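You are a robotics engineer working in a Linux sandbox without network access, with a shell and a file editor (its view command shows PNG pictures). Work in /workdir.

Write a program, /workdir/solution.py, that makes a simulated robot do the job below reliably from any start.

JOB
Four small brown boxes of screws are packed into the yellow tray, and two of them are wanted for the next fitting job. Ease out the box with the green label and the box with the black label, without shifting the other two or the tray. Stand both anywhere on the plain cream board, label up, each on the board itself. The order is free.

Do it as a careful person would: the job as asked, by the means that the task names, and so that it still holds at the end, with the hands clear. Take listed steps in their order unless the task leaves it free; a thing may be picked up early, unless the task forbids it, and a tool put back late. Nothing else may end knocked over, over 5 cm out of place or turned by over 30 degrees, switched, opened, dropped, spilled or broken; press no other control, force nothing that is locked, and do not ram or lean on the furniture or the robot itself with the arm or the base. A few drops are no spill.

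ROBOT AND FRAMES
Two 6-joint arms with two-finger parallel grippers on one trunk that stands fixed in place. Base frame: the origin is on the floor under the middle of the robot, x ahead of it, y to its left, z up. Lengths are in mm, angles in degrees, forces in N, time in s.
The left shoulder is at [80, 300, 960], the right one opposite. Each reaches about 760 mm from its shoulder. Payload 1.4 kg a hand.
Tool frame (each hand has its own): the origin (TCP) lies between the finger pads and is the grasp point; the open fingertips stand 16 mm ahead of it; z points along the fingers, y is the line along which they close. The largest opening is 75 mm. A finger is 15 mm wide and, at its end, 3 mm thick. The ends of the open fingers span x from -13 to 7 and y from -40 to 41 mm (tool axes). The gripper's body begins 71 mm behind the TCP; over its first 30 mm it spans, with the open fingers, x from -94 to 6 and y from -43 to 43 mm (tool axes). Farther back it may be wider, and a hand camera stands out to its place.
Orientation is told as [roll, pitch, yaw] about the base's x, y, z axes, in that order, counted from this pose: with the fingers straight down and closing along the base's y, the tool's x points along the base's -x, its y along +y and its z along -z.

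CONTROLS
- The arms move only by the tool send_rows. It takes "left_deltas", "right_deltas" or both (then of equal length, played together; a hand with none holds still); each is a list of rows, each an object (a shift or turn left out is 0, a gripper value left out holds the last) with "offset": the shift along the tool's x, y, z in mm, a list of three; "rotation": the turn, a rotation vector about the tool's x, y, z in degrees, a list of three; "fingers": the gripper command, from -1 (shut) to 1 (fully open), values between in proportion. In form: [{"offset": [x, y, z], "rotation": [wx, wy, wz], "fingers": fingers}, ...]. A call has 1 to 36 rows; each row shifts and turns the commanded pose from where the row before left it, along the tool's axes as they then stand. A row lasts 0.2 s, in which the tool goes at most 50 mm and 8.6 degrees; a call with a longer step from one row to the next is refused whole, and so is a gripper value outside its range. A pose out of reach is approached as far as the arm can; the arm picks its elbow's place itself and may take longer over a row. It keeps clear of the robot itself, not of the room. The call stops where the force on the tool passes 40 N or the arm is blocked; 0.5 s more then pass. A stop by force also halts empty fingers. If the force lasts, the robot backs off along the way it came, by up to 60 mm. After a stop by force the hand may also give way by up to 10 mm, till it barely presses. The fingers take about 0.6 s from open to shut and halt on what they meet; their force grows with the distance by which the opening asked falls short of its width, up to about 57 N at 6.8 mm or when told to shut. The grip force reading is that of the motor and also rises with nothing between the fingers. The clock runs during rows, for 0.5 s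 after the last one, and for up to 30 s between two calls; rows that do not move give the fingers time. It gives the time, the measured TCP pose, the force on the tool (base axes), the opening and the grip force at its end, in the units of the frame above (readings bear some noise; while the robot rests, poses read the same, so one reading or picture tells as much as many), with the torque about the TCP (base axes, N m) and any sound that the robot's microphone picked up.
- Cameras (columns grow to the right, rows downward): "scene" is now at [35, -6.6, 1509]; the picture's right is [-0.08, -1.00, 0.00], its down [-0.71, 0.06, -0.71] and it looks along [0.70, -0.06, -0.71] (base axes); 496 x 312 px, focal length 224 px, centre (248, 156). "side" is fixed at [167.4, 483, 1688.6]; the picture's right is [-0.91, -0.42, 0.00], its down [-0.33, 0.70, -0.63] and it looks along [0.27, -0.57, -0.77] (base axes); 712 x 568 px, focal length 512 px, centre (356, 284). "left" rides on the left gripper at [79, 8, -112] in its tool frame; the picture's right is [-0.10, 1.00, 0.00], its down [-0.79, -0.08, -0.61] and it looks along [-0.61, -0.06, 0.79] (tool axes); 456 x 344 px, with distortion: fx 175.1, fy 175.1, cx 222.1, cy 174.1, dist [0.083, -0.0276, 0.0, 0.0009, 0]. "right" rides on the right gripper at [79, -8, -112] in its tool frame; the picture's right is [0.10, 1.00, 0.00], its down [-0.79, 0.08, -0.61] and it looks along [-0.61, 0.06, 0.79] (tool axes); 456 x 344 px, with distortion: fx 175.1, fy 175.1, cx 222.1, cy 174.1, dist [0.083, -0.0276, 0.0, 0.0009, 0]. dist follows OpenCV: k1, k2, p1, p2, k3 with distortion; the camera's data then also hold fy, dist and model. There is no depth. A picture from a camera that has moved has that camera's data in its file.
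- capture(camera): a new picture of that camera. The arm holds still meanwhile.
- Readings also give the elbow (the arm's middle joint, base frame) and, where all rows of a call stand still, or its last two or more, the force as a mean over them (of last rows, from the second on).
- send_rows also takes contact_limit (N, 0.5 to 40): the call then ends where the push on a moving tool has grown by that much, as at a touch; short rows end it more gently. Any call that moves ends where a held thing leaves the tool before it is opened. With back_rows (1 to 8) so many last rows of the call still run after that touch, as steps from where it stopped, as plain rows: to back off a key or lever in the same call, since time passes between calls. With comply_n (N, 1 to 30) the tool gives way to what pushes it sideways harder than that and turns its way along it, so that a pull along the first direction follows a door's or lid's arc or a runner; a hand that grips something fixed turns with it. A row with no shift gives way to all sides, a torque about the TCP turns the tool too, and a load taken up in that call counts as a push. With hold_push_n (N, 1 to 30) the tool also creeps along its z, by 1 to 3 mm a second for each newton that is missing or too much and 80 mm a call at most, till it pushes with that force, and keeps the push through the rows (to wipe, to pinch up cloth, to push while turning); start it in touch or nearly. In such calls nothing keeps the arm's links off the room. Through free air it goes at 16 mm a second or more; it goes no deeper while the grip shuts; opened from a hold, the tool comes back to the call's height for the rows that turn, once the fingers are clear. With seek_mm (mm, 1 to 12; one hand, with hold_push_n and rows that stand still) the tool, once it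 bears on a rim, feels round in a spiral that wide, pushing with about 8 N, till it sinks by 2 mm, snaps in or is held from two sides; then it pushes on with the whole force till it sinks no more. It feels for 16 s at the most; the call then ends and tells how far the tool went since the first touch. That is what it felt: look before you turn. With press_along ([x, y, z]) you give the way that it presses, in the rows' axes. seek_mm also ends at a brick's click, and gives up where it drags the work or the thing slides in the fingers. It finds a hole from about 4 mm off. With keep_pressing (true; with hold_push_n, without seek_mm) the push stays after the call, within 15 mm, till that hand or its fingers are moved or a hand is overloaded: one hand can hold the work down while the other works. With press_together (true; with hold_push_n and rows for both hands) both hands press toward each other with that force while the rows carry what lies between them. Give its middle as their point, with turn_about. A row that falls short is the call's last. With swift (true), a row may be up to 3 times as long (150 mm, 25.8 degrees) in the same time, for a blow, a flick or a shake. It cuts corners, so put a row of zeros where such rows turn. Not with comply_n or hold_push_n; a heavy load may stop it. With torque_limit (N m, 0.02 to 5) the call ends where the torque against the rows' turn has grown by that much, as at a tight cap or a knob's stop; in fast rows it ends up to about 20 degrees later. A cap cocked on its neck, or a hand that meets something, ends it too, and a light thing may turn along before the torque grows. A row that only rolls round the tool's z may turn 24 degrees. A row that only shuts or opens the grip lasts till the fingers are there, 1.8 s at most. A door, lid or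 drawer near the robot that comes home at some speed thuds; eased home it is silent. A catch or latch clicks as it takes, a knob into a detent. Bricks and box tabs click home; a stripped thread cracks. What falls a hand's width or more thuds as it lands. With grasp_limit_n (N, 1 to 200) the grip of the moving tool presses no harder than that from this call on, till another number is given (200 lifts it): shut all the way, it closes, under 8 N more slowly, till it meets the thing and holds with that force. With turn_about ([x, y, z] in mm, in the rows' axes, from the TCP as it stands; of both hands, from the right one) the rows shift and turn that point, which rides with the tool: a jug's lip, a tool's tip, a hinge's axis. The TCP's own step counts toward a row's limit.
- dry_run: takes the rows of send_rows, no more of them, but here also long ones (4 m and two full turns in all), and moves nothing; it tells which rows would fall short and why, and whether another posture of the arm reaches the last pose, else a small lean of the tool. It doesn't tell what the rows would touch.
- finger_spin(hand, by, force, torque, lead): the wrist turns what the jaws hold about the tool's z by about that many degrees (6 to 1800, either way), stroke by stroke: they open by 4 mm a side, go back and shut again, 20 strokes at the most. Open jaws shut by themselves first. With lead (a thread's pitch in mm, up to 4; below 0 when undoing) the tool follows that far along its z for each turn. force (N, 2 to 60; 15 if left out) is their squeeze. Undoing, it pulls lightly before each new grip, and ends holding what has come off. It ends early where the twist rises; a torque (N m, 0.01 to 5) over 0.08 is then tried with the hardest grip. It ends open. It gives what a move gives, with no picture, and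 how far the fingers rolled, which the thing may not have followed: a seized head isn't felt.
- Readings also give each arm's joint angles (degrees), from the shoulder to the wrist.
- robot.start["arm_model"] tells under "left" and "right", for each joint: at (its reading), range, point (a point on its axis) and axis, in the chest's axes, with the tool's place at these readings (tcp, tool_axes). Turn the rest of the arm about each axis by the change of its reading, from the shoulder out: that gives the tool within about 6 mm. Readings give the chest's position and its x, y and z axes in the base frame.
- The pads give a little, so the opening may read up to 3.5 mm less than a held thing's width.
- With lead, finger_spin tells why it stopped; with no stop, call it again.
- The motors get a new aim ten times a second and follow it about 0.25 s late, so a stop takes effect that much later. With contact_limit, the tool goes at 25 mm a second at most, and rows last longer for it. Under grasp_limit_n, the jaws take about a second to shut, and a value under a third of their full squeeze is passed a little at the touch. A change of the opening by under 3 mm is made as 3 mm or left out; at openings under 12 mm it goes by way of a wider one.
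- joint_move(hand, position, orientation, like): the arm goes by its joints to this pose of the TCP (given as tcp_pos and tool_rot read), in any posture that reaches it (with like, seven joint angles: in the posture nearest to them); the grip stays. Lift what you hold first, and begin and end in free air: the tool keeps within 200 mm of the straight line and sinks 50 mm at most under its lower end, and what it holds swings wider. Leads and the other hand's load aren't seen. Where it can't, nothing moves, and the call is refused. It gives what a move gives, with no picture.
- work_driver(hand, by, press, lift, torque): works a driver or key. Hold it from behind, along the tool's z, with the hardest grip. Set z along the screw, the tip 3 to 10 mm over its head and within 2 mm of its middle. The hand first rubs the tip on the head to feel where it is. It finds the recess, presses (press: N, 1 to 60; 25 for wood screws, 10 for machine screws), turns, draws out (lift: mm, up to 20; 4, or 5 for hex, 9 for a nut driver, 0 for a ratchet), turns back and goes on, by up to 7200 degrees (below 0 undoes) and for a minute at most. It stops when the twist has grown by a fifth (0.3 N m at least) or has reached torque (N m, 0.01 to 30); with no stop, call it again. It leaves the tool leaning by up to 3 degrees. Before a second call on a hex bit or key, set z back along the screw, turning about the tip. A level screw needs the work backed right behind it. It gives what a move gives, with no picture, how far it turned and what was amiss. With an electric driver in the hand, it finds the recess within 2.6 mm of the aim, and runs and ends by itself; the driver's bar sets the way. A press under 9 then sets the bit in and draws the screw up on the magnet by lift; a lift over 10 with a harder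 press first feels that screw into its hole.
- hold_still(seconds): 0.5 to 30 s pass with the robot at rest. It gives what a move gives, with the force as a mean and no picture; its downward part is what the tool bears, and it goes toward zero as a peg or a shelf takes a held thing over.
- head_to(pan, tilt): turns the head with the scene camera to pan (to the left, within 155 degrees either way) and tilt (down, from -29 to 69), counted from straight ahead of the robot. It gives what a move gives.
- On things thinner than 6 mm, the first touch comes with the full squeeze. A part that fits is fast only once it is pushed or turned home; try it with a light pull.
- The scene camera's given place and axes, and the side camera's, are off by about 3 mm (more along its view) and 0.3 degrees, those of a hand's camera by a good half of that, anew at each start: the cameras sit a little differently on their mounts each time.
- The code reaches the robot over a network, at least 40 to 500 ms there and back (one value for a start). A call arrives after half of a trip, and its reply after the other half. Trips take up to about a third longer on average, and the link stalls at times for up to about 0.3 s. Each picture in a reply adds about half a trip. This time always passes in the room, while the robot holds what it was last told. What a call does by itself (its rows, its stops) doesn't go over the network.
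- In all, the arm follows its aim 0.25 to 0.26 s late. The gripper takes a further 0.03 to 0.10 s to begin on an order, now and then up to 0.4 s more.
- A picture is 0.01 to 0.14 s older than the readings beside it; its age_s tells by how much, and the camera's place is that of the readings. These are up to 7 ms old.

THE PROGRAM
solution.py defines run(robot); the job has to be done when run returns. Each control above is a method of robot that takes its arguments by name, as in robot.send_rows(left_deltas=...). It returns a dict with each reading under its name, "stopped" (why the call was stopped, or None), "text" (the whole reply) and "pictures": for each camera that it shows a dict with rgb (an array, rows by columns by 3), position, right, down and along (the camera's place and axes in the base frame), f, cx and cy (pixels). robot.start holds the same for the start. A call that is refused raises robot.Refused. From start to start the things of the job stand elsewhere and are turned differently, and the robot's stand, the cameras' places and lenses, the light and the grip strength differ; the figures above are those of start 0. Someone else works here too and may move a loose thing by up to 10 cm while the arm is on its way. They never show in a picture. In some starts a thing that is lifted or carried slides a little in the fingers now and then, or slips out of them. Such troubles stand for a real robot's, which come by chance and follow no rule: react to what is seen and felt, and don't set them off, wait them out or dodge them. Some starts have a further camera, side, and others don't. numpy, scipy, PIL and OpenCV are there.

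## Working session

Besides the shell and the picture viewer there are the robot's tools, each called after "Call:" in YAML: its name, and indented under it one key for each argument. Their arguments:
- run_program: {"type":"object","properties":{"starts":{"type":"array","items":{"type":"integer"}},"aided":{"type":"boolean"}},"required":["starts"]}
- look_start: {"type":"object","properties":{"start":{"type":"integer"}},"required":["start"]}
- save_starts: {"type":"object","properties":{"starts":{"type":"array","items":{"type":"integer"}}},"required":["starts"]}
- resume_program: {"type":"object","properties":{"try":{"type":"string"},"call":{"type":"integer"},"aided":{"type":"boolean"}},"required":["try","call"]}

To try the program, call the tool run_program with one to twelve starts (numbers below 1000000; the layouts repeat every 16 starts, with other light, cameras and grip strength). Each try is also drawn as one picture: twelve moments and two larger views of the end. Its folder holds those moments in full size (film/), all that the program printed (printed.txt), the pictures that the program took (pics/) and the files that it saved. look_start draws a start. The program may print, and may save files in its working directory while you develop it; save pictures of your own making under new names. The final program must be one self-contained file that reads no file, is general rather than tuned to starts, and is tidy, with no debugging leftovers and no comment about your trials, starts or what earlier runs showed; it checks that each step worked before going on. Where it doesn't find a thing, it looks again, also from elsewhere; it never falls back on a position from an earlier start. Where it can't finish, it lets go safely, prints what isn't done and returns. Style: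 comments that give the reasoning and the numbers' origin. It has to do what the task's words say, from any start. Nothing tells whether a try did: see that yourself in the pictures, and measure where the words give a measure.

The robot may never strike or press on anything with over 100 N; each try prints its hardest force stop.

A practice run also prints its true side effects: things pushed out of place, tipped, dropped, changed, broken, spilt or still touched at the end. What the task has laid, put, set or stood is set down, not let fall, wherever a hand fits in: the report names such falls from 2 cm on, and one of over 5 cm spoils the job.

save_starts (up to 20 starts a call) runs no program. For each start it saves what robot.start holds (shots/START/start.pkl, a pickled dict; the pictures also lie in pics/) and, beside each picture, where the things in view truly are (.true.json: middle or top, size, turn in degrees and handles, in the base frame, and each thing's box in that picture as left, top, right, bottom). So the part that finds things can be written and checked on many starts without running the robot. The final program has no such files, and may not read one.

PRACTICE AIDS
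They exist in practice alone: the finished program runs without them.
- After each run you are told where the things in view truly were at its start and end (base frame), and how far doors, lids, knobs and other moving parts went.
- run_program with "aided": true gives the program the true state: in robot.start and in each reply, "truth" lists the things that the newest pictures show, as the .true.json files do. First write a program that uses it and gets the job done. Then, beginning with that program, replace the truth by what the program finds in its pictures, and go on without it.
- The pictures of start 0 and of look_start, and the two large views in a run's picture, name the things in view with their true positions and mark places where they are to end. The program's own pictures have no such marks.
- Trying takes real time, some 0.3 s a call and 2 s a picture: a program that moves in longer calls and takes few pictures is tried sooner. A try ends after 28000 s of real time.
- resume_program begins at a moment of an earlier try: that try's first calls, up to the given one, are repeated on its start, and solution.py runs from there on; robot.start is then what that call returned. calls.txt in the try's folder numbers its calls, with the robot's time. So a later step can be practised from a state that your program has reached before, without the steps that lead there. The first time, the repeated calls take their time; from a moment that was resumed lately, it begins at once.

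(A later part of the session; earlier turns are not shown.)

View /workdir/pics/m0.png

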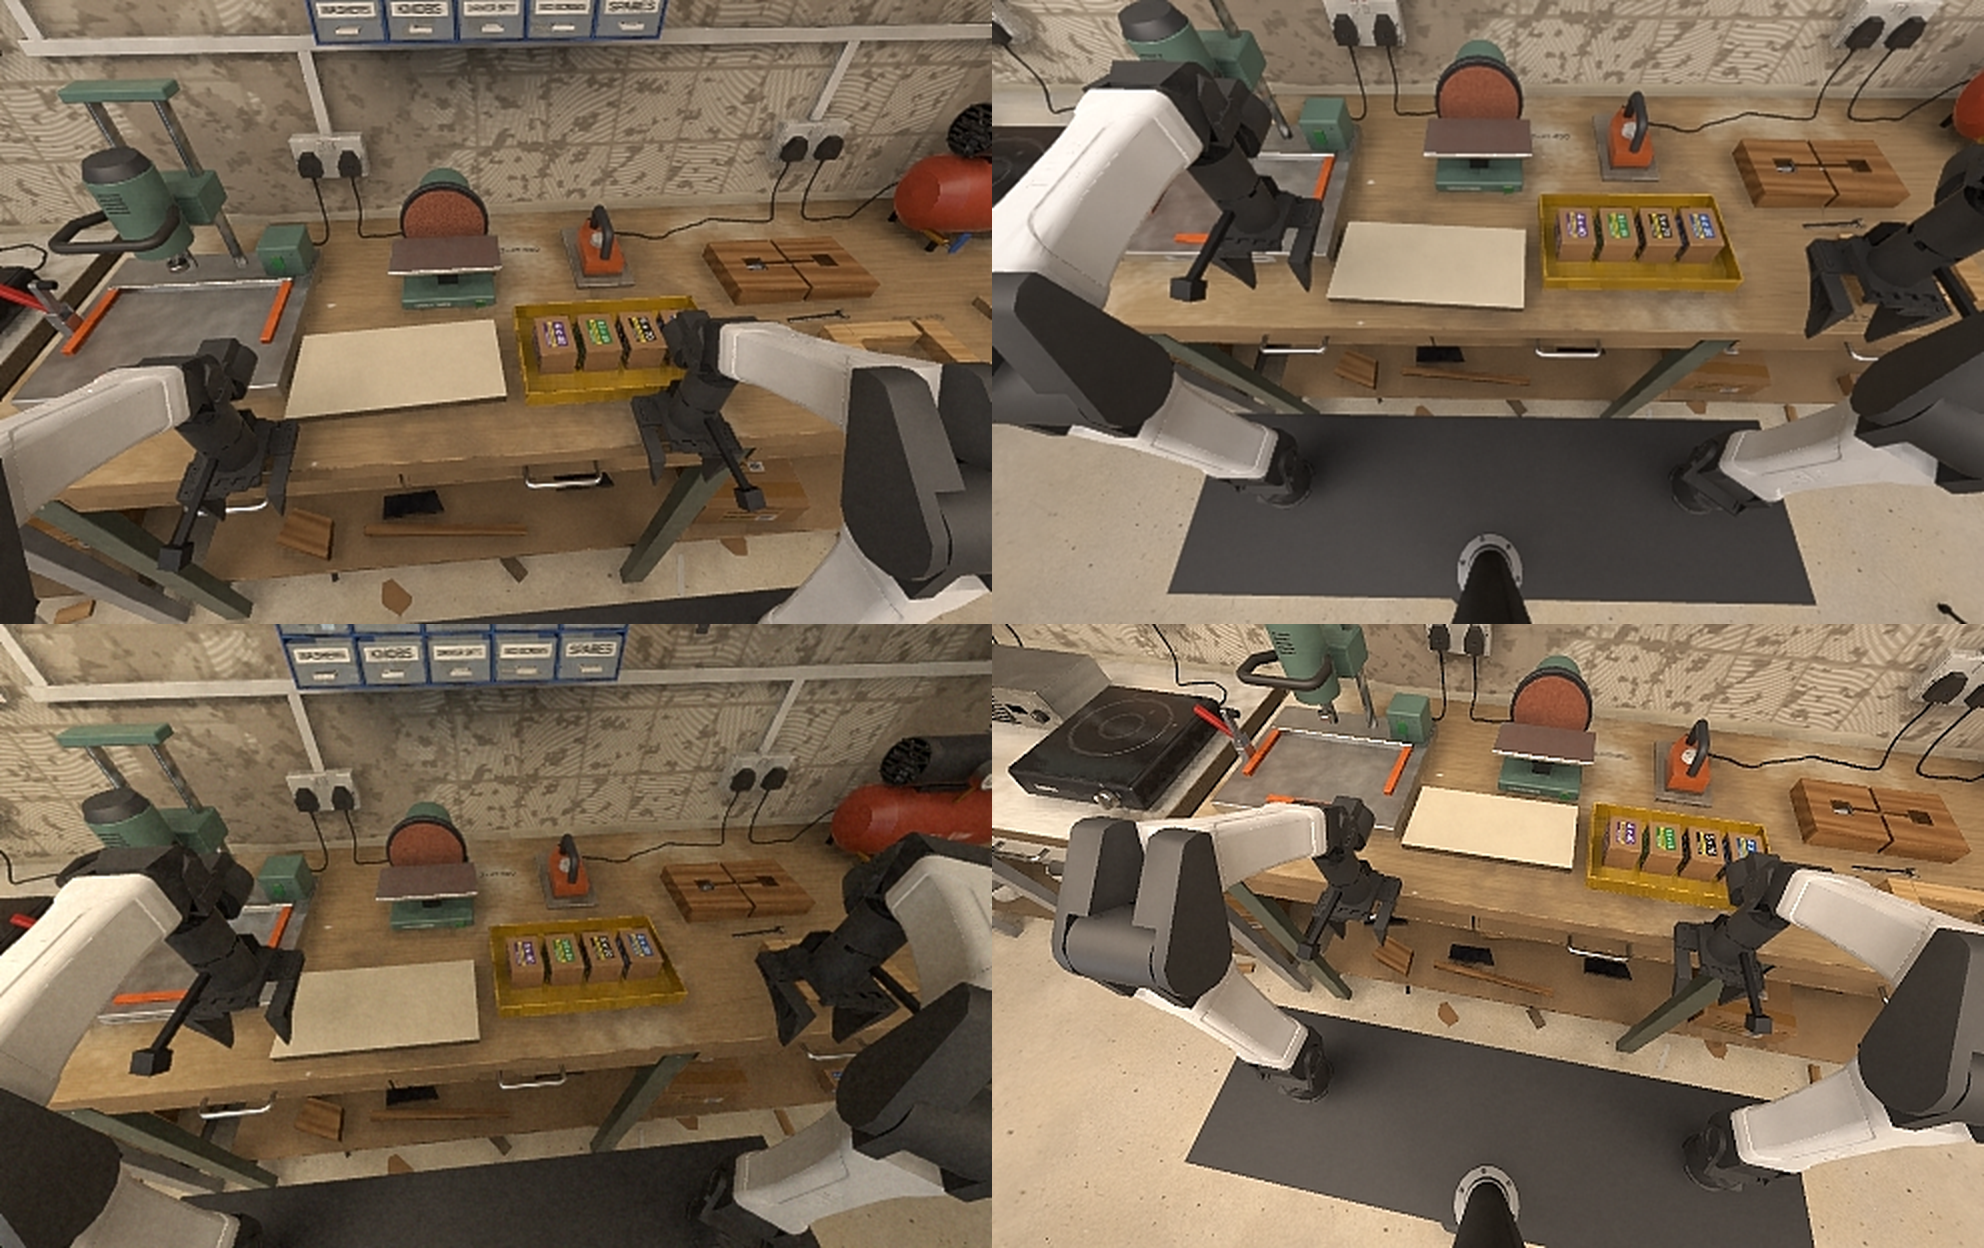

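View /workdir/shots/1/pics/000_side.png

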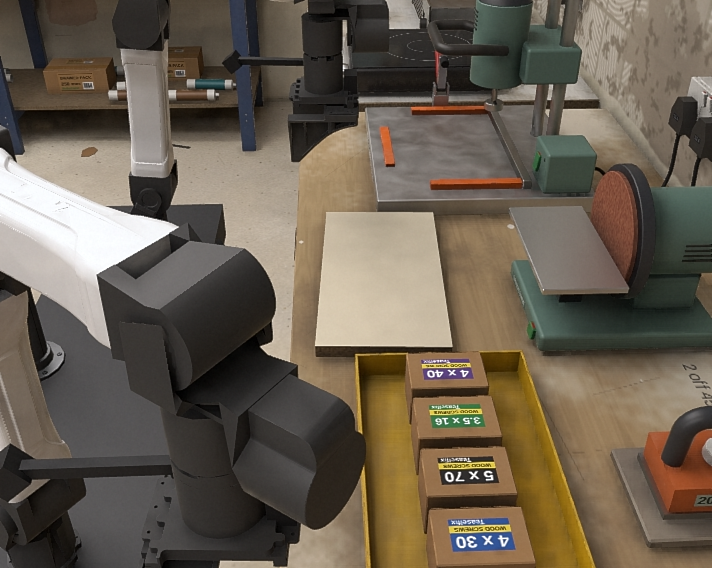

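```bash
mkdir -p /workdir/dev; cd /workdir/dev; cat > kin.py <<'E'
import numpy as np, pickle
from scipy.spatial.transform import Rotation as Rot
from scipy.optimize import least_squares
R0=np.diag([-1.,1.,-1.])
def rpy(r): return Rot.from_euler('xyz',r,degrees=True).as_matrix()@R0
class Arm:
    def __init__(s,m,chest):
        s.m={k:np.array(v,float) for k,v in m.items()}; s.chest=np.array(chest)
        s.idx=[i for i in range(7) if s.m['range'][i][1]>s.m['range'][i][0]]
    def fk(s,q):
        m=s.m;R=np.eye(3);t=np.zeros(3)
        for i in s.idx:
            a=m['axis'][i]/np.linalg.norm(m['axis'][i])
            Ri=Rot.from_rotvec(a*np.radians(q[i]-m['at'][i])).as_matrix()
            t=t+R@(m['point'][i]-Ri@m['point'][i]);R=R@Ri
        return R@m['tcp']+t+s.chest, R@m['tool_axes'].T
    def ik(s,p,R,q0=None):
        q=np.array(s.m['at'] if q0 is None else q0,float)
        def f(x):
            q[s.idx]=x;pp,RR=s.fk(q)
            return np.r_[pp-p,Rot.from_matrix(RR@R.T).as_rotvec()*300]
        r=least_squares(f,q[s.idx],bounds=(s.m['range'][s.idx,0],s.m['range'][s.idx,1]))
        q[s.idx]=r.x
        return q,np.linalg.norm(r.fun)
if __name__=='__main__':
    d=pickle.load(open('../shots/0/start.pkl','rb'))
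    A=Arm(d['arm_model']['right'],d['chest position'])
    d1=pickle.load(open('../shots/1/start.pkl','rb'))
    p,R=A.fk(d1['right_joint angles']);print(p,d1['right_tcp_pos'],R.round(3),rpy(d1['right_tool_rot']).round(3),d1['right_tool_rot'],d1['right_joint angles'])
    np.set_printoptions(precision=1,suppress=True,linewidth=150)
    for th in (20,25,30,35,40,45):
        for p,yaw in (((580,-223,945),0),((580,-223,1010),0),((530,-123,945),0),((530,-123,1010),0),((480,-297,945),0),((560,-10,960),30),((560,60,960),36),((455,90,960),45),((455,165,960),50)):
            q,e=A.ik(np.array(p,float),rpy([0,-th,yaw]))
            print(th,p,yaw,q,round(e,1))
E
python3 kin.py
```

```text
[ 236.98669717 -462.56927046 1034.99585745] [236.8, -462.6, 1034.7] [[-1.     0.005  0.002]
 [ 0.005  1.    -0.008]
 [-0.002 -0.008 -1.   ]] [[-1.     0.005  0.002]
 [ 0.005  1.    -0.007]
 [-0.002 -0.007 -1.   ]] [-0.4, -0.1, -0.3] [-36.2, 1.3, 0.0, 90.7, 87.6, 90.3, -35.9]
20 (580, -223, 945) 0 [ 8.7 64.1  0.  13.7 82.3 93.   8.1] 0.8
20 (580, -223, 1010) 0 [ 8.7 57.5  0.  13.7 85.9 92.9  8.1] 25.9
20 (530, -123, 945) 0 [21.3 48.2  0.  44.  69.  97.1 20.1] 0.0
20 (530, -123, 1010) 0 [21.2 55.   0.  16.8 88.  97.1 20. ] 12.0
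20 (480, -297, 945) 0 [ 0.4 24.   0.  83.2 52.8 90.1  0.4] 0.0
20 (560, -10, 960) 30 [30.1 64.5  0.  13.7 76.6 90.   0.1] 42.5
20 (560, 60, 960) 36 [35.7 66.   0.  13.7 71.9 89.9 -0.2] 69.4
20 (455, 90, 960) 45 [44.6 63.7  0.  13.7 79.5 89.9 -0.4] 26.3
20 (455, 165, 960) 50 [49.6 65.7  0.  13.7 72.7 89.9 -0.3] 65.2
25 (580, -223, 945) 0 [ 8.9 48.1  0.  45.3 61.8 93.8  8.1] 0.0
25 (580, -223, 1010) 0 [ 8.9 57.1  0.  13.7 83.3 93.8  8. ] 10.1
25 (530, -123, 945) 0 [21.9 41.1  0.  57.5 58.1 99.1 20. ] 0.0
25 (530, -123, 1010) 0 [21.9 49.2  0.  27.5 79.9 99.1 20. ] 0.0
25 (480, -297, 945) 0 [ 0.4 19.4  0.  90.6 44.9 90.2  0.4] 0.0
25 (560, -10, 960) 30 [30.1 64.3  0.  13.7 73.8 90.   0.1] 26.1
25 (560, 60, 960) 36 [35.7 65.9  0.  13.7 69.  89.9 -0.2] 53.0
25 (455, 90, 960) 45 [44.6 63.4  0.  13.7 76.7 89.8 -0.4] 10.0
25 (455, 165, 960) 50 [49.6 65.6  0.  13.7 69.8 89.8 -0.3] 48.7
30 (580, -223, 945) 0 [ 9.2 40.9  0.  59.3 50.1 94.6  8. ] 0.0
30 (580, -223, 1010) 0 [ 9.2 47.   0.  33.3 70.  94.6  8. ] 0.0
30 (530, -123, 945) 0 [ 22.6  35.5   0.   67.9  48.5 101.1  19.8] 0.0
30 (530, -123, 1010) 0 [ 22.6  38.6   0.   47.9  65.5 101.1  19.8] 0.0
30 (480, -297, 945) 0 [ 0.4 15.2  0.  97.7 37.2 90.2  0.4] 0.0
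30 (560, -10, 960) 30 [30.1 64.2  0.  13.7 70.9 90.1  0.1] 9.6
30 (560, 60, 960) 36 [35.7 65.8  0.  13.7 66.  89.9 -0.2] 36.4
30 (455, 90, 960) 45 [44.6 53.1  0.  34.1 62.7 89.8 -0.4] 0.0
30 (455, 165, 960) 50 [49.6 65.6  0.  13.7 66.8 89.8 -0.3] 32.2
35 (580, -223, 945) 0 [ 9.5 35.4  0.  70.1 39.8 95.4  7.8] 0.0
35 (580, -223, 1010) 0 [ 9.5 37.5  0.  51.8 56.  95.4  7.8] 0.0
35 (530, -123, 945) 0 [ 23.3  30.9   0.   76.9  39.4 103.1  19.4] 0.0
35 (530, -123, 1010) 0 [ 23.3  32.    0.   60.4  54.9 103.1  19.4] 0.0
35 (480, -297, 945) 0 [  0.5  11.2   0.  104.4  29.4  90.3   0.4] 0.0
35 (560, -10, 960) 30 [30.1 53.7  0.  35.  56.3 90.1  0.1] 0.0
35 (560, 60, 960) 36 [35.7 65.9  0.  13.7 63.  89.8 -0.2] 19.9
35 (455, 90, 960) 45 [44.6 43.9  0.  52.6 48.5 89.8 -0.3] 0.0
35 (455, 165, 960) 50 [49.6 65.6  0.  13.7 63.8 89.8 -0.3] 15.6
40 (580, -223, 945) 0 [ 9.8 30.9  0.  79.4 30.1 96.3  7.5] 0.0
40 (580, -223, 1010) 0 [ 9.8 31.2  0.  64.1 45.  96.3  7.5] 0.0
40 (530, -123, 945) 0 [ 24.   27.    0.   84.9  30.6 105.2  18.8] 0.0
40 (530, -123, 1010) 0 [ 24.   26.8   0.   70.5  45.3 105.2  18.8] 0.0
40 (480, -297, 945) 0 [  0.5   7.7   0.  110.8  21.5  90.3   0.4] 0.0
40 (560, -10, 960) 30 [30.1 44.9  0.  53.1 42.  90.1  0.1] 0.0
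40 (560, 60, 960) 36 [35.7 66.   0.  13.7 59.9 89.8 -0.2] 3.4
40 (455, 90, 960) 45 [44.6 37.9  0.  65.  37.1 89.7 -0.3] 0.0
40 (455, 165, 960) 50 [49.6 62.   0.  21.3 56.7 89.7 -0.3] 0.0
45 (580, -223, 945) 0 [10.1 27.3  0.  87.5 20.6 97.1  7.1] 0.0
45 (580, -223, 1010) 0 [10.1 26.2  0.  74.2 35.  97.1  7.1] 0.0
45 (530, -123, 945) 0 [ 24.8  23.7   0.   92.2  21.8 107.2  18.1] 0.0
45 (530, -123, 1010) 0 [ 24.8  22.4   0.   79.2  36.1 107.2  18.1] 0.0
45 (480, -297, 945) 0 [  0.5   4.6   0.  117.   13.4  90.4   0.4] 0.0
45 (560, -10, 960) 30 [30.1 39.3  0.  65.3 30.5 90.1  0.1] 0.0
45 (560, 60, 960) 36 [35.7 52.   0.  43.  40.  89.8 -0.2] 0.0
45 (455, 90, 960) 45 [44.6 33.3  0.  75.  26.8 89.7 -0.3] 0.0
45 (455, 165, 960) 50 [49.6 49.5  0.  47.5 38.  89.7 -0.3] 0.0
```

```bash
cd /workdir; python3 - <<'E'
from PIL import Image
import numpy as np
W=Image.new('RGB',(1824,1376))
for j,(s,c) in enumerate([(1,'right'),(2,'left'),(3,'right'),(9,'right')]):
    W.paste(Image.open(f'/workdir/shots/{s}/pics/000_{c}.png').convert('RGB').resize((912,688),Image.LANCZOS),((j%2)*912,(j//2)*688))
W.save('/workdir/pics/m0.png')
E
```

```text
(no output)
```

View /workdir/pics/m0.png

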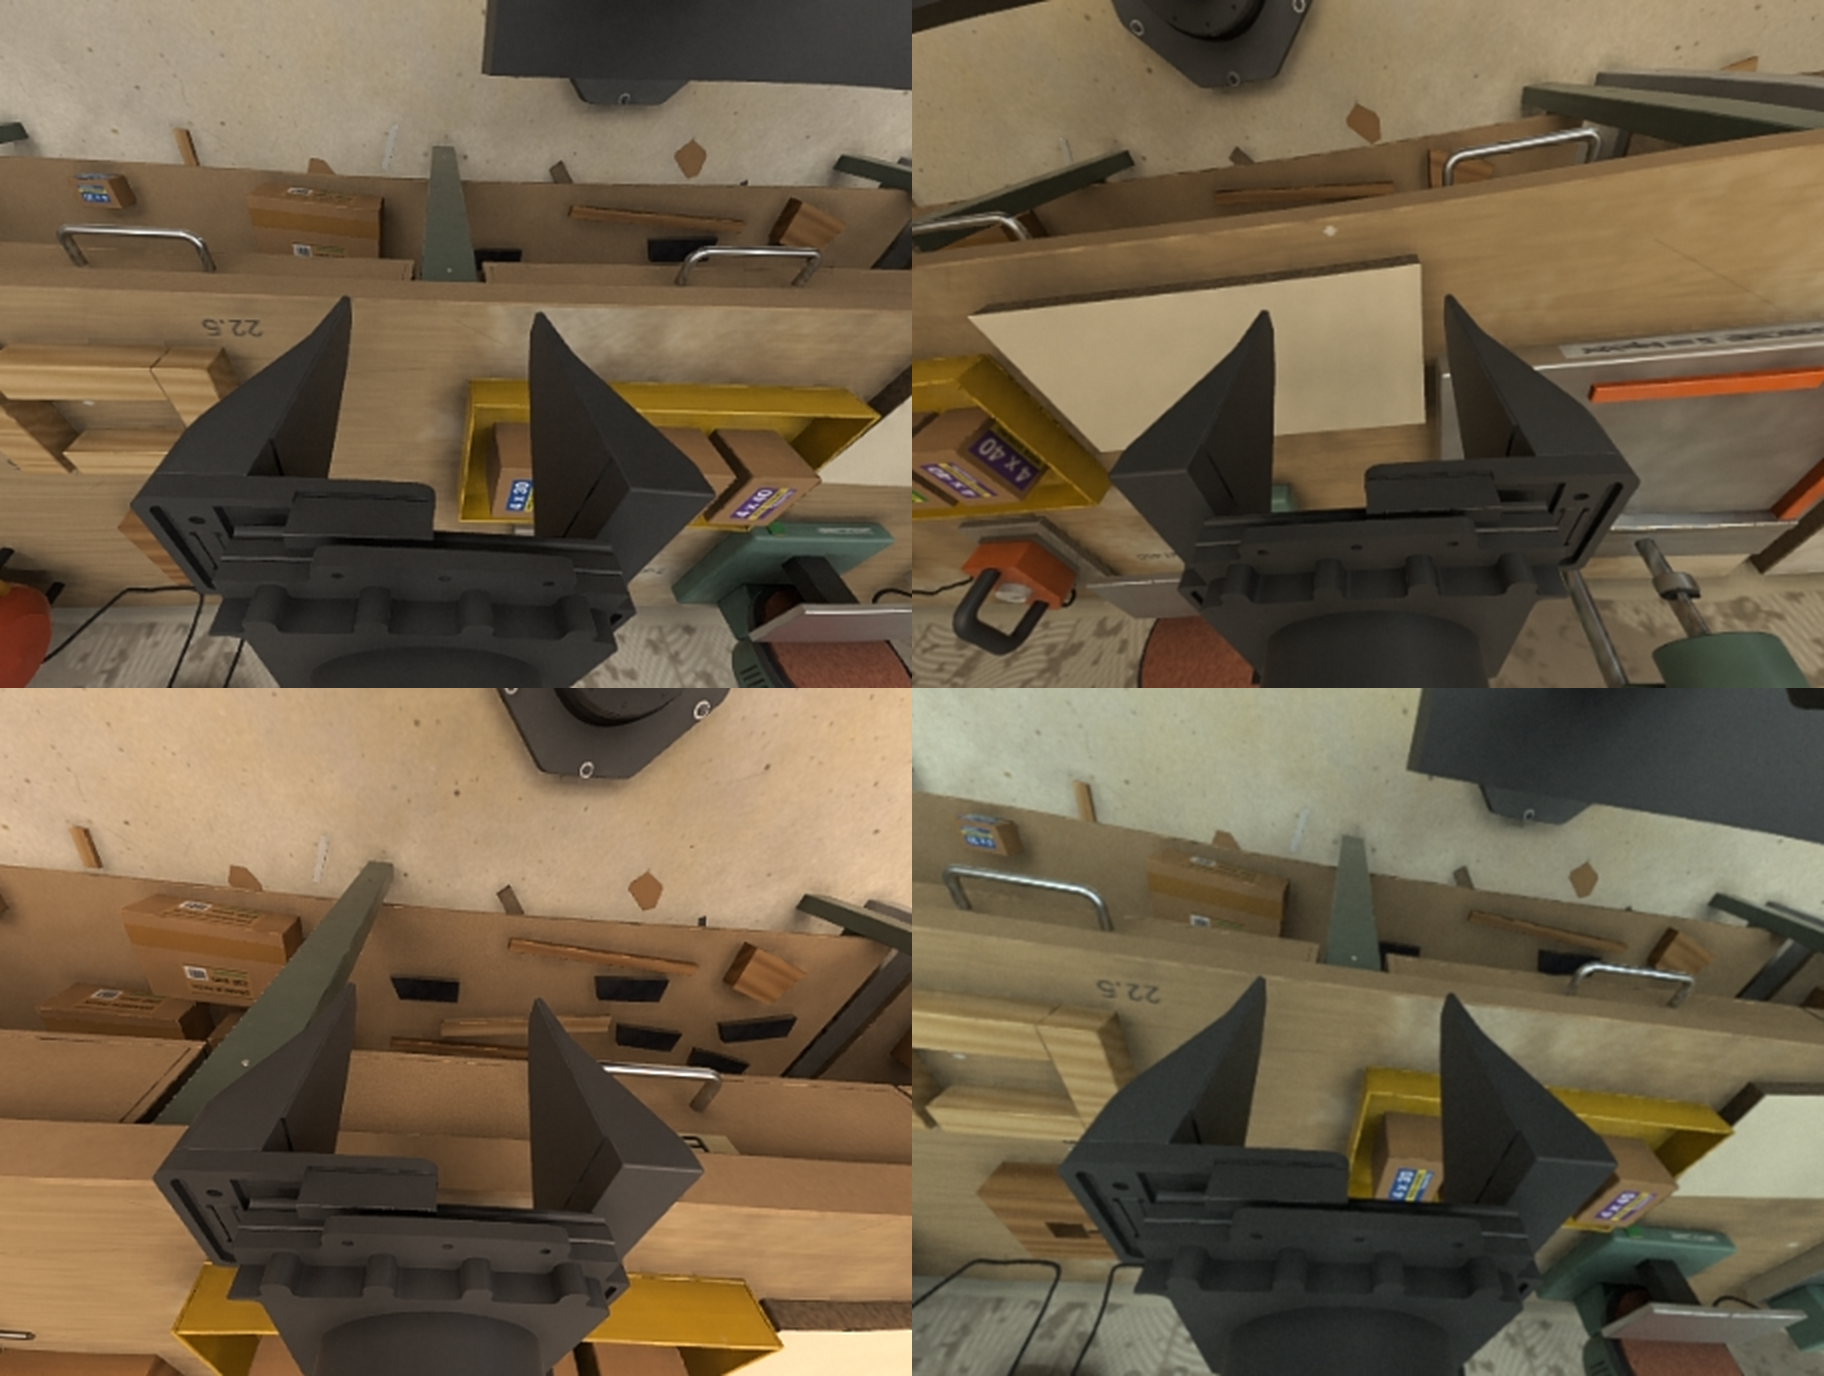

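```bash
cd /workdir/dev; cat > base0.py <<'E'
import numpy as np, pickle
from scipy.spatial.transform import Rotation as Rot
R0=np.diag([-1.,1.,-1.])
def rpy(r): return Rot.from_euler('xyz',r,degrees=True).as_matrix()@R0
def torpy(R): return Rot.from_matrix(R@R0).as_euler('xyz',degrees=True)
np.set_printoptions(precision=1,suppress=True,linewidth=170)
class H:
    def __init__(s,robot,side='right'):
        s.r=robot;s.side=side;s.last=robot.start;s.log=[('start',robot.start)]
        s.p=np.array(robot.start[side+'_tcp_pos']);s.R=rpy(robot.start[side+'_tool_rot'])
    def rec(s,tag,r):
        s.log.append((tag,r));
        if s.side+'_tcp_pos' in r:
            s.last=r
            print(tag,'t',r['clock'],'cmd',s.p,torpy(s.R),'read',r[s.side+'_tcp_pos'],r[s.side+'_tool_rot'],'F',r[s.side+'_contact_force'],'gap',r[s.side+'_finger_gap'],r[s.side+'_finger_force'],'stop',r['stopped'],list(r.get('pictures',{})))
        else: print(tag,list(r),list(r.get('pictures',{})))
        return r
    def move(s,p,R=None,step=25,fing=None,tag='move',still=0,**kw):
        p=np.array(p,float);R=s.R if R is None else R
        rv=Rot.from_matrix(s.R.T@R).as_rotvec(degrees=True)
        n=int(max(1,np.ceil(np.linalg.norm(p-s.p)/step),np.ceil(np.linalg.norm(rv)/5)))
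        rows=[];Rc=s.R
        for i in range(n):
            row={'offset':(Rc.T@(p-s.p)/n).tolist(),'rotation':(rv/n).tolist()}
            if fing is not None: row['fingers']=fing
            rows.append(row);Rc=Rc@Rot.from_rotvec(rv/n,degrees=True).as_matrix()
        rows+=[{'offset':[0,0,0]}]*still
        s.p,s.R=p,R
        return s.rec(tag,s.r.send_rows(**{s.side+'_deltas':rows},**kw))
    def cap(s,c): return s.rec('cap '+c,s.r.capture(camera=c))
    def save(s): pickle.dump(s.log,open('log.pkl','wb'))
E
cat base0.py > ../solution.py; cat >> ../solution.py <<'E'
def run(robot):
    h=H(robot)
    T={t['name']:t for t in robot.start['truth']}
    g=np.array(T['box of three and a half by sixteen screws']['centre'])
    b=np.array(T['box of five by seventy screws']['centre'])
    r=h.move([h.p[0],h.p[1],1030]); print(r['text'])
    r=h.move([300,-480,1040],rpy([0,-10,-25]))
    r=h.rec('head',robot.head_to(pan=-10,tilt=50)); print(r['text'])
    r=h.cap('scene'); print(r['text'])
    m=(g+b)/2
    h.move(m+[-120,0,130],rpy([0,-20,0]));h.cap('right')
    h.move(m+[-60,0,110],rpy([0,-25,0]));h.cap('right')
    h.move(g+[-40,0,90],rpy([0,-35,0]));h.cap('right')
    h.move(g+[0,0,60],rpy([0,-35,0]));h.cap('right');h.cap('scene');h.cap('side')
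    h.move(h.p,fing=0.0,still=3);h.cap('right')
    h.move(h.p,fing=-1.0,still=3);h.cap('right')
    h.move(h.p,fing=0.85,still=3);h.cap('right')
    for d in (2,2,2,-2,-2,-2,-2):
        h.move(h.p+[0,d,0]);h.cap('right')
    h.move(g+[0,0,60],rpy([0,-20,0]));h.cap('right')
    h.move(g+[0,0,60],rpy([0,-45,0]));h.cap('right');h.cap('side')
    h.save()
E
```

```text
(no output)
```

Call:
run_program:
  starts: [0,1]
  aided: true

```text
start 0: the program ran to its end; ended at 35 s after 39 calls; force stops 0; side effects: none; picture: runs/002_start0/film.png
truly, at the start (base frame, mm): box of three and a half by sixteen screws middle [530.0, -223.0, 930.0], turned 180.0 degrees; cream panel offcut middle [519.0, 114.0, 909.0], turned -177.0 degrees; box of five by seventy screws middle [530.0, -297.0, 930.0], turned 180.0 degrees; parts tray middle [530.0, -260.0, 917.0], turned 90.0 degrees; box of four by thirty screws middle [530.0, -371.0, 930.0], turned 180.0 degrees; box of four by forty screws middle [530.0, -149.0, 930.0], turned -180.0 degrees; abrasives drawer middle [589.0, 386.0, 782.0], slid to 0.0 (shut 0.0, open 336.0); edging drawer middle [589.0, -147.0, 782.0], slid to 0.0 (shut 0.0, open 336.0); hinge borer middle [660.0, 500.0, 1089.0], turned -90.0 degrees; dowelled frame middle [470.0, -721.0, 915.0], turned -90.0 degrees; disc sander switch middle [657.0, -30.0, 917.0], turned to -8.0 degrees (shut -8.0, open 8.0)
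truly, at the end (base frame, mm): box of three and a half by sixteen screws middle [530.0, -223.0, 930.0], turned 180.0 degrees; cream panel offcut middle [519.0, 114.0, 909.0], turned -177.0 degrees; box of five by seventy screws middle [530.0, -297.0, 930.0], turned 180.0 degrees; parts tray middle [530.0, -260.0, 917.0], turned 90.0 degrees; box of four by forty screws middle [530.0, -149.0, 930.0], turned -180.0 degrees; box of four by thirty screws middle [530.0, -371.0, 930.0], turned 180.0 degrees; edging drawer middle [589.0, -147.0, 782.0], slid to 0.0 (shut 0.0, open 336.0); disc sander switch middle [657.0, -30.0, 917.0], turned to -8.0 degrees (shut -8.0, open 8.0); edging iron dial middle [783.0, -287.0, 961.0], turned to 0.0 degrees (shut 0.0, open 120.0); edging iron middle [793.0, -287.0, 970.0], turned -1.0 degrees; iron rest middle [798.0, -290.0, 909.0], turned 0.0 degrees; abrasives drawer middle [589.0, 386.0, 782.0], slid to 0.0 (shut 0.0, open 336.0); disc sander disc middle [760.0, 30.0, 1025.0], turned to -0.0 degrees (shut 0.0, open 360.0); disc sander middle [770.0, 30.0, 1005.0], turned -90.0 degrees; worktop joint middle [710.0, -627.0, 919.0], turned -90.0 degrees; hinge borer middle [660.0, 500.0, 1089.0], turned -90.0 degrees
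truly, parts that move: abrasives drawer slides from 0 (shut) to 336 (open) mm: 0 at the start, 0 to 0 on the way, 0 at the end; edging drawer slides from 0 (shut) to 336 (open) mm: 0 at the start, 0 to 0 on the way, 0 at the end; disc sander switch turns from -8 (shut) to 8 (open) degrees: -8 at the start, -8 to -8 on the way, -8 at the end; frame stile slides from 0 (shut) to 12 (open) mm: 0 at the start, 0 to 0 on the way, 0 at the end; edging iron dial turns from 0 (shut) to 120 (open) degrees: 0 at the start, 0 to 0 on the way, 0 at the end; disc sander disc turns from 0 (shut) to 360 (open) degrees: -0 at the start, -0 to -0 on the way, -0 at the end; worktop bolt nut turns from 0 (shut) to 1080 (open) degrees: -0 at the start, -0 to -0 on the way, -0 at the end
'stopped', 'text', 'taken', 'truth', 'pictures'] ['right']
move t 18.5 cmd [ 530. -223.  990.] [  0. -35.   0.] read [526.9, -220.5, 989.7] [0.1, -34.7, -0.1] F [-4.1, -1.1, -1.9] gap 0.0 43.6 stop None []
cap right ['stopped', 'text', 'taken', 'truth', 'pictures'] ['right']
move t 21.2 cmd [ 530. -223.  990.] [  0. -35.   0.] read [526.8, -220.0, 990.0] [0.0, -34.8, 0.0] F [0.0, 0.1, -0.6] gap 69.0 0.1 stop None []
cap right ['stopped', 'text', 'taken', 'truth', 'pictures'] ['right']
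move t 22.5 cmd [ 530. -221.  990.] [  0. -35.   0.] read [529.3, -220.0, 992.5] [0.1, -35.2, -0.1] F [-6.3, -1.1, -2.4] gap 69.0 0.1 stop None []
cap right ['stopped', 'text', 'taken', 'truth', 'pictures'] ['right']
move t 23.8 cmd [ 530. -219.  990.] [  0. -35.   0.] read [529.4, -219.3, 992.9] [0.1, -35.2, -0.1] F [-2.4, -0.9, -0.9] gap 69.0 0.0 stop None []
cap right ['stopped', 'text', 'taken', 'truth', 'pictures'] ['right']
move t 25.1 cmd [ 530. -217.  990.] [  0. -35.   0.] read [529.3, -217.7, 992.3] [0.1, -35.1, 0.0] F [-5.9, -1.7, -1.9] gap 69.0 0.1 stop None []
cap right ['stopped', 'text', 'taken', 'truth', 'pictures'] ['right']
move t 26.4 cmd [ 530. -219.  990.] [  0. -35.   0.] read [529.5, -218.8, 992.5] [0.2, -35.1, -0.1] F [-4.3, -0.8, -0.9] gap 69.0 0.1 stop None []
cap right ['stopped', 'text', 'taken', 'truth', 'pictures'] ['right']
move t 27.6 cmd [ 530. -221.  990.] [  0. -35.   0.] read [529.9, -220.0, 992.6] [0.2, -35.1, -0.2] F [-1.0, -0.1, -0.5] gap 69.0 0.0 stop None []
cap right ['stopped', 'text', 'taken', 'truth', 'pictures'] ['right']
move t 28.9 cmd [ 530. -223.  990.] [  0. -35.   0.] read [529.8, -221.4, 992.6] [0.1, -35.1, -0.2] F [0.8, 0.6, 1.4] gap 69.0 0.1 stop None []
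cap right ['stopped', 'text', 'taken', 'truth', 'pictures'] ['right']
move t 30.1 cmd [ 530. -225.  990.] [  0. -35.   0.] read [530.0, -224.2, 991.6] [0.0, -35.0, -0.3] F [-2.2, 0.7, 0.1] gap 69.0 0.1 stop None []
cap right ['stopped', 'text', 'taken', 'truth', 'pictures'] ['right']
move t 31.8 cmd [ 530. -223.  990.] [  0. -20.   0.] read [530.5, -221.9, 992.8] [-0.1, -20.7, 0.4] F [0.0, 0.2, -0.9] gap 69.0 0.1 stop None []
cap right ['stopped', 'text', 'taken', 'truth', 'pictures'] ['right']
move t 34.1 cmd [ 530. -223.  990.] [  0. -45.   0.] read [531.1, -223.7, 986.7] [0.6, -44.3, -0.5] F [6.1, 0.4, 2.0] gap 69.0 0.1 stop None []
cap right ['stopped', 'text', 'taken', 'truth', 'pictures'] ['right']
cap side ['stopped', 'text', 'taken', 'truth', 'pictures'] ['side']

start 1: the program ran to its end; ended at 37 s after 39 calls; force stops 0; side effects: none; picture: runs/002_start1/film.png
truly, at the start (base frame, mm): box of three and a half by sixteen screws middle [480.0, -223.0, 930.0], turned 180.0 degrees; cream panel offcut middle [425.0, 113.0, 909.0], turned 177.0 degrees; box of five by seventy screws middle [480.0, -297.0, 930.0], turned 180.0 degrees; box of four by thirty screws middle [480.0, -371.0, 930.0], turned 180.0 degrees; dowelled frame middle [420.0, -721.0, 915.0], turned -90.0 degrees; parts tray middle [480.0, -260.0, 917.0], turned 90.0 degrees; abrasives drawer middle [539.0, 386.0, 782.0], slid to 0.0 (shut 0.0, open 336.0); hinge borer middle [610.0, 500.0, 1089.0], turned -90.0 degrees; open-ended spanner middle [535.0, -671.0, 902.0], turned -86.0 degrees; hinge borer bit middle [648.0, 500.0, 1015.0], turned to 0.0 degrees (shut 0.0, open 360.0); hinge borer switch middle [697.0, 355.0, 968.0], turned to -8.0 degrees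 (shut -8.0, open 8.0); box of four by forty screws middle [480.0, -149.0, 930.0], turned -180.0 degrees; hinge borer head middle [675.0, 500.0, 1117.0], slid to -0.0 (shut 0.0, open 69.0); frame stile middle [420.0, -834.0, 915.0], slid to 0.0 (shut 0.0, open 12.0)
truly, at the end (base frame, mm): box of three and a half by sixteen screws middle [480.0, -223.0, 930.0], turned 180.0 degrees; cream panel offcut middle [425.0, 113.0, 909.0], turned 177.0 degrees; box of five by seventy screws middle [480.0, -297.0, 930.0], turned 180.0 degrees; parts tray middle [480.0, -260.0, 917.0], turned 90.0 degrees; box of four by forty screws middle [480.0, -149.0, 930.0], turned -180.0 degrees; box of four by thirty screws middle [480.0, -371.0, 930.0], turned 180.0 degrees; edging drawer middle [539.0, -147.0, 782.0], slid to 0.0 (shut 0.0, open 336.0); disc sander switch middle [607.0, -30.0, 917.0], turned to -8.0 degrees (shut -8.0, open 8.0); edging iron dial middle [733.0, -287.0, 961.0], turned to 0.0 degrees (shut 0.0, open 120.0); edging iron middle [743.0, -287.0, 970.0], turned -1.0 degrees; iron rest middle [748.0, -290.0, 909.0], turned 0.0 degrees; disc sander disc middle [710.0, 30.0, 1025.0], turned to -0.0 degrees (shut 0.0, open 360.0); abrasives drawer middle [539.0, 386.0, 782.0], slid to 0.0 (shut 0.0, open 336.0); disc sander middle [720.0, 30.0, 1005.0], turned -90.0 degrees; hinge borer middle [610.0, 500.0, 1089.0], turned -90.0 degrees; hinge borer bit middle [648.0, 500.0, 1015.0], turned to 0.0 degrees (shut 0.0, open 360.0)
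truly, parts that move: abrasives drawer slides from 0 (shut) to 336 (open) mm: 0 at the start, 0 to 0 on the way, 0 at the end; hinge borer bit turns from 0 (shut) to 360 (open) degrees: 0 at the start, 0 to 0 on the way, 0 at the end; hinge borer switch turns from -8 (shut) to 8 (open) degrees: -8 at the start, -8 to -8 on the way, -8 at the end; hinge borer head slides from 0 (shut) to 69 (open) mm: -0 at the start, -0 to -0 on the way, -0 at the end; frame stile slides from 0 (shut) to 12 (open) mm: 0 at the start, 0 to 0 on the way, 0 at the end; worktop bolts drawer slides from 0 (shut) to 336 (open) mm: 0 at the start, 0 to 0 on the way, 0 at the end; edging drawer slides from 0 (shut) to 336 (open) mm: 0 at the start, 0 to 0 on the way, 0 at the end; disc sander switch turns from -8 (shut) to 8 (open) degrees: -8 at the start, -8 to -8 on the way, -8 at the end
opped', 'text', 'taken', 'truth', 'pictures'] ['right']
move t 18.8 cmd [ 480. -223.  990.] [  0. -35.   0.] read [476.3, -222.1, 990.4] [0.0, -34.8, 0.0] F [-2.9, -0.2, -1.0] gap 0.0 41.6 stop None []
cap right ['stopped', 'text', 'taken', 'truth', 'pictures'] ['right']
move t 21.2 cmd [ 480. -223.  990.] [  0. -35.   0.] read [477.0, -222.6, 990.6] [0.1, -34.8, -0.2] F [-3.9, 0.1, -1.3] gap 69.5 0.1 stop None []
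cap right ['stopped', 'text', 'taken', 'truth', 'pictures'] ['right']
move t 22.9 cmd [ 480. -221.  990.] [  0. -35.   0.] read [476.9, -221.4, 991.1] [0.1, -34.8, -0.1] F [-4.3, -1.4, -1.8] gap 69.5 0.0 stop None []
cap right ['stopped', 'text', 'taken', 'truth', 'pictures'] ['right']
move t 24.3 cmd [ 480. -219.  990.] [  0. -35.   0.] read [477.1, -220.5, 990.6] [0.1, -34.8, 0.0] F [-3.6, -1.0, -0.8] gap 69.5 0.0 stop None []
cap right ['stopped', 'text', 'taken', 'truth', 'pictures'] ['right']
move t 25.8 cmd [ 480. -217.  990.] [  0. -35.   0.] read [477.5, -218.4, 989.8] [0.1, -34.7, 0.0] F [-4.3, -2.6, -1.4] gap 69.5 0.0 stop None []
cap right ['stopped', 'text', 'taken', 'truth', 'pictures'] ['right']
move t 27.2 cmd [ 480. -219.  990.] [  0. -35.   0.] read [478.1, -219.7, 989.8] [0.2, -34.7, -0.1] F [0.2, 0.1, 0.9] gap 69.5 0.0 stop None []
cap right ['stopped', 'text', 'taken', 'truth', 'pictures'] ['right']
move t 28.6 cmd [ 480. -221.  990.] [  0. -35.   0.] read [478.2, -220.4, 989.9] [0.2, -34.7, -0.2] F [-1.6, -1.3, -0.6] gap 69.5 0.2 stop None []
cap right ['stopped', 'text', 'taken', 'truth', 'pictures'] ['right']
move t 30.0 cmd [ 480. -223.  990.] [  0. -35.   0.] read [478.6, -222.6, 990.0] [0.1, -34.7, -0.3] F [-1.2, -0.9, -2.2] gap 69.5 0.1 stop None []
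cap right ['stopped', 'text', 'taken', 'truth', 'pictures'] ['right']
move t 31.5 cmd [ 480. -225.  990.] [  0. -35.   0.] read [478.9, -223.8, 989.8] [0.1, -34.7, -0.3] F [-1.8, 0.1, -0.1] gap 69.5 0.1 stop None []
cap right ['stopped', 'text', 'taken', 'truth', 'pictures'] ['right']
move t 33.3 cmd [ 480. -223.  990.] [  0. -20.   0.] read [478.2, -222.0, 991.2] [-0.3, -20.2, 0.5] F [-7.4, -1.9, -3.1] gap 69.5 0.1 stop None []
cap right ['stopped', 'text', 'taken', 'truth', 'pictures'] ['right']
move t 35.7 cmd [ 480. -223.  990.] [  0. -45.   0.] read [480.0, -223.5, 986.7] [0.5, -44.1, -0.5] F [5.1, 0.2, 0.9] gap 69.5 0.0 stop None []
cap right ['stopped', 'text', 'taken', 'truth', 'pictures'] ['right']
cap side ['stopped', 'text', 'taken', 'truth', 'pictures'] ['side']
```

```bash
cd /workdir; ls runs/002_start0 runs/002_start0/pics; head -c 5000 runs/002_start0/printed.txt; cat runs/002_start0/calls.txt | head -20
cat > dev/mont.py <<'E'
import sys
from PIL import Image, ImageDraw
def mont(files,out,cols=3,scale=1.4,rot=False):
    ims=[Image.open(f).convert('RGB') if isinstance(f,str) else Image.fromarray(f) for f in files]
    w=int(max(i.size[0] for i in ims)*scale);h=int(max(i.size[1] for i in ims)*scale)
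    W=Image.new('RGB',(w*cols,h*((len(ims)+cols-1)//cols)))
    for j,i in enumerate(ims):
        i=i.resize((int(i.size[0]*scale),int(i.size[1]*scale)),Image.LANCZOS)
        if rot: i=i.rotate(180)
        if isinstance(files[j],str): ImageDraw.Draw(i).text((3,3),'/'.join(files[j].split('/')[-3::2]),fill=(255,0,255))
        W.paste(i,((j%cols)*w,(j//cols)*h))
    W.save(out)
if __name__=='__main__':
    mont(sys.argv[4:],sys.argv[1],int(sys.argv[2]),float(sys.argv[3]))
E
```

```text
runs/002_start0:
calls.txt
film
film.png
log.pkl
pics
printed.txt
solution.py

runs/002_start0/pics:
000_left.json
000_left.png
000_right.json
000_right.png
000_scene.json
000_scene.png
000_side.json
000_side.png
005_scene.json
005_scene.png
007_right.json
007_right.png
009_right.json
009_right.png
012_right.json
012_right.png
014_right.json
014_right.png
015_scene.json
015_scene.png
016_side.json
016_side.png
018_right.json
018_right.png
020_right.json
020_right.png
023_right.json
023_right.png
025_right.json
025_right.png
027_right.json
027_right.png
029_right.json
029_right.png
032_right.json
032_right.png
034_right.json
034_right.png
036_right.json
036_right.png
038_right.json
038_right.png
041_right.json
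041_right.png
043_right.json
043_right.png
044_side.json
044_side.png
move t 1.9 cmd [ 307.  -302.7 1030. ] [-0.4 -0.4 -0. ] read [305.6, -302.2, 1027.8] [-0.4, -0.1, 0.0] F [-3.9, -0.2, -5.1] gap 75.0 0.0 stop None []
clock: 1.9
left_tcp_pos: [302.3, 300.6, 890.2]
left_tool_rot: [-0.3, 0.8, 0.0]
left_contact_force: [-0.1, -0.7, 0.0]
left_wrist_torque: [-0.01, -0.01, 0.02]
left_finger_gap: 75.0
left_finger_force: 0.1
left_joint angles: [-0.3, 7.6, 0.0, 117.5, 55.7, 89.7, -0.3]
left_elbow: [114.9, 300.0, 1222.1]
right_tcp_pos: [305.6, -302.2, 1027.8]
right_tool_rot: [-0.4, -0.1, 0.0]
right_contact_force: [-3.9, -0.2, -5.1]
right_wrist_torque: [-0.02, -0.04, -0.01]
right_finger_gap: 75.0
right_finger_force: 0.0
right_joint angles: [-0.3, 4.6, 0.0, 88.9, 86.5, 90.4, -0.2]
right_elbow: [101.1, -300.0, 1223.1]
right joints allow a turn about the tool's z of: [120.0, -120.0]
chest position: [-0.1, 0.1, 960.0]
chest axes: [[1.0, 0.0, 0.0], [0.0, 1.0, 0.0], [0.0, 0.0, 1.0]]
head pan, tilt: [-4.7, 45.0]
move t 4.2 cmd [ 300. -480. 1040.] [ -0. -10. -25.] read [297.9, -478.7, 1039.6] [-0.5, -9.7, -25.0] F [-3.4, 4.7, -3.9] gap 75.0 0.0 stop None []
head t 5.5 cmd [ 300. -480. 1040.] [ -0. -10. -25.] read [297.9, -478.8, 1039.7] [-0.5, -9.8, -25.0] F [-2.7, 2.4, -1.8] gap 75.0 0.2 stop None []
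clock: 5.5
left_tcp_pos: [302.3, 300.6, 890.2]
left_tool_rot: [-0.3, 0.8, 0.0]
left_contact_force: [-0.7, 0.9, 1.6]
left_wrist_torque: [-0.01, -0.02, 0.0]
left_finger_gap: 75.0
left_finger_force: 0.0
left_joint angles: [-0.3, 7.6, 0.0, 117.5, 55.7, 89.7, -0.3]
left_elbow: [114.9, 300.0, 1222.1]
right_tcp_pos: [297.9, -478.8, 1039.7]
right_tool_rot: [-0.5, -9.8, -25.0]
right_contact_force: [-2.7, 2.4, -1.8]
right_wrist_torque: [-0.02, 0.01, 0.0]
right_finger_gap: 75.0
right_finger_force: 0.2
right_joint angles: [-36.1, 7.7, 0.0, 81.7, 80.9, 88.6, -11.0]
right_elbow: [105.0, -333.2, 1222.3]
chest position: [-0.1, 0.1, 960.0]
chest axes: [[1.0, 0.0, 0.0], [0.0, 1.0, 0.0], [0.0, 0.0, 1.0]]
head pan, tilt: [-10.1, 50.1]
cap scene ['stopped', 'text', 'taken', 'truth', 'pictures'] ['scene']
taken
move t 8.6 cmd [ 410. -260. 1060.] [  0. -20.   0.] read [406.5, -261.4, 1060.4] [0.5, -19.9, -0.1] F [-4.5, -0.8, -4.6] gap 75.0 0.0 stop None []
cap right ['stopped', 'text', 'taken', 'truth', 'pictures'] ['right']
move t 10.2 cmd [ 470. -260. 1040.] [  0. -25.   0.] read [465.8, -259.3, 1040.7] [0.4, -24.5, 0.1] F [-7.7, -0.4, -5.2] gap 75.0 0.1 stop None []
cap right ['stopped', 'text', 'taken', 'truth', 'pictures'] ['right']
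move t 11.9 cmd [ 490. -223. 1020.] [  0. -35.   0.] read [490.1, -224.3, 1015.3] [0.0, -34.1, 0.2] F [8.9, -0.2, 4.2] gap 75.0 0.0 stop None []
cap right ['stopped', 'text', 'taken', 'truth', 'pictures'] ['right']
move t 13.4 cmd [ 530. -223.  990.] [  0. -35.   0.] read [526.3, -220.5, 990.3] [0.0, -34.8, -0.1] F [-8.2, -0.3, -3.5] gap 75.0 0.0 stop None []
cap right ['stopped', 'text', 'taken', 'truth', 'pictures'] ['right']
cap scene ['stopped', 'text', 'taken', 'truth', 'pictures'] ['scene']
cap side ['stopped', 'text', 'taken', 'truth', 'pictures'] ['side']
move t 16.4 cmd [ 530. -223.  990.] [  0. -35.   0.] read [526.8, -220.4, 989.6] [0.0, -34.7, -0.1] F [-4.9, 0.1, -2.1] gap 38.0 0.0 stop None []
cap right ['stopped', 'text', 'taken', 'truth', 'pictures'] ['right']
move t 18.5 cmd [ 530. -223.  990.] [  0. -35.   0.] read [526.9, -220.5, 989.7] [0.1, -34.7, -0.1] F [-4.1, -1.1, -1.9] gap 0.0 43.6 stop None []
cap right ['stopped', 'text', 'taken', 'truth', 'pictures'] ['right']
move t 21.2 cmd [ 530. -223.  990.] [  0. -35.   0.] read [526.8, -220.0, 990.0] [0.0, -34.8, 0.0] F [0.0, 0.1, -0.6] gap 69.0 0.1 stop None []
cap right ['stopped', 'text', 'taken', 'truth', 'pictures'] ['right']
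move t 22.5 cmd [ 530. -221.  990.] [  0. -35.   0.] read [529.3, -220.0, 992.5] [0.1, -35.2, -0.1] F [-6.3, -1.1, -2.4] gap 69.0 0.1 stop None []
cap right ['stopped', 'text', 'taken', 'truth', 'pictures'] ['right']
move t 23.8 cmd [ 530. -219.  990.] [  0. -35.   0.] read [529.4, -219.3, 992.9] [0.1, -35.2, -0.1] F [-2.4, -0.9, -0.9] gap 69.0 0.0 stop None []
cap right ['stopped', 'text', 'taken', 'truth', 'pictures'] ['right']
move t 25.1 cmd [ 530. -217.  990.] [  0. -35.   0.] read [529.3, -217.7, 992.3] [0.1, -35.1, 0.0] F [-5.9, -1.7, -1.9] gap 69.0 0.1 stop None []
cap right ['stopped', 'text', 'taken', 'truth', 'pictures'] ['right']
move t 26.4 cmd [ 530. -219.  990.] [  0. -35.   0.] read [529.5, -218.8, 992.5] [0.2, -35.1, -0.1] F [-4.3, -0.8, -0.9] gap 69.0 0.1 stop None []
cap right ['stopped', 'text', 'taken', 'truth', 'pictures'] ['right']
move t 27.6 cmd [ 530. -221.  990.] [  0. -35.   0.] read [529.9, -220.0, 992.6] [0.2, -35.1, -0.2] F [-1.0, -0.1, -0.5] gap 69.0 0.0 stop None []
cap right ['stopped', 'text', 'taken', 'truth', 'pictures'] ['right']
move t 28.9 cmd [ 530. -223.  990.] [  0. -35.   0.] read [529.8, -221.4, 992.6] [0.1, -35.1, -0.2] F [0.8, 0.6, 1.4] gap 69.0 0.1 stop None []
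cap right ['stopped', 'text', 'taken', 'truth', 'pictures'] ['right']
move t 30.1 cmd 1 1.9 s send_rows
2 4.2 s send_rows
3 5.5 s head_to
4 5.7 s capture
5 8.6 s send_rows
6 8.8 s capture
7 10.2 s send_rows
8 10.5 s capture
9 11.9 s send_rows
10 12.2 s capture
11 13.4 s send_rows
12 13.7 s capture
13 14.0 s capture
14 14.3 s capture
15 16.4 s send_rows
16 16.6 s capture
17 18.5 s send_rows
18 18.7 s capture
19 21.2 s send_rows
20 21.4 s capture
```

```bash
cd /workdir; p=runs/002_start0/pics; python3 dev/mont.py pics/m0.png 3 1.4 $p/007_right.png $p/009_right.png $p/012_right.png $p/014_right.png $p/018_right.png $p/020_right.png $p/041_right.png $p/043_right.png $p/015_scene.png;  python3 dev/mont.py pics/m1.png 2 1.3 $p/016_side.png $p/044_side.png runs/002_start1/pics/*[1-9]?_side.png
```

```text
(no output)
```

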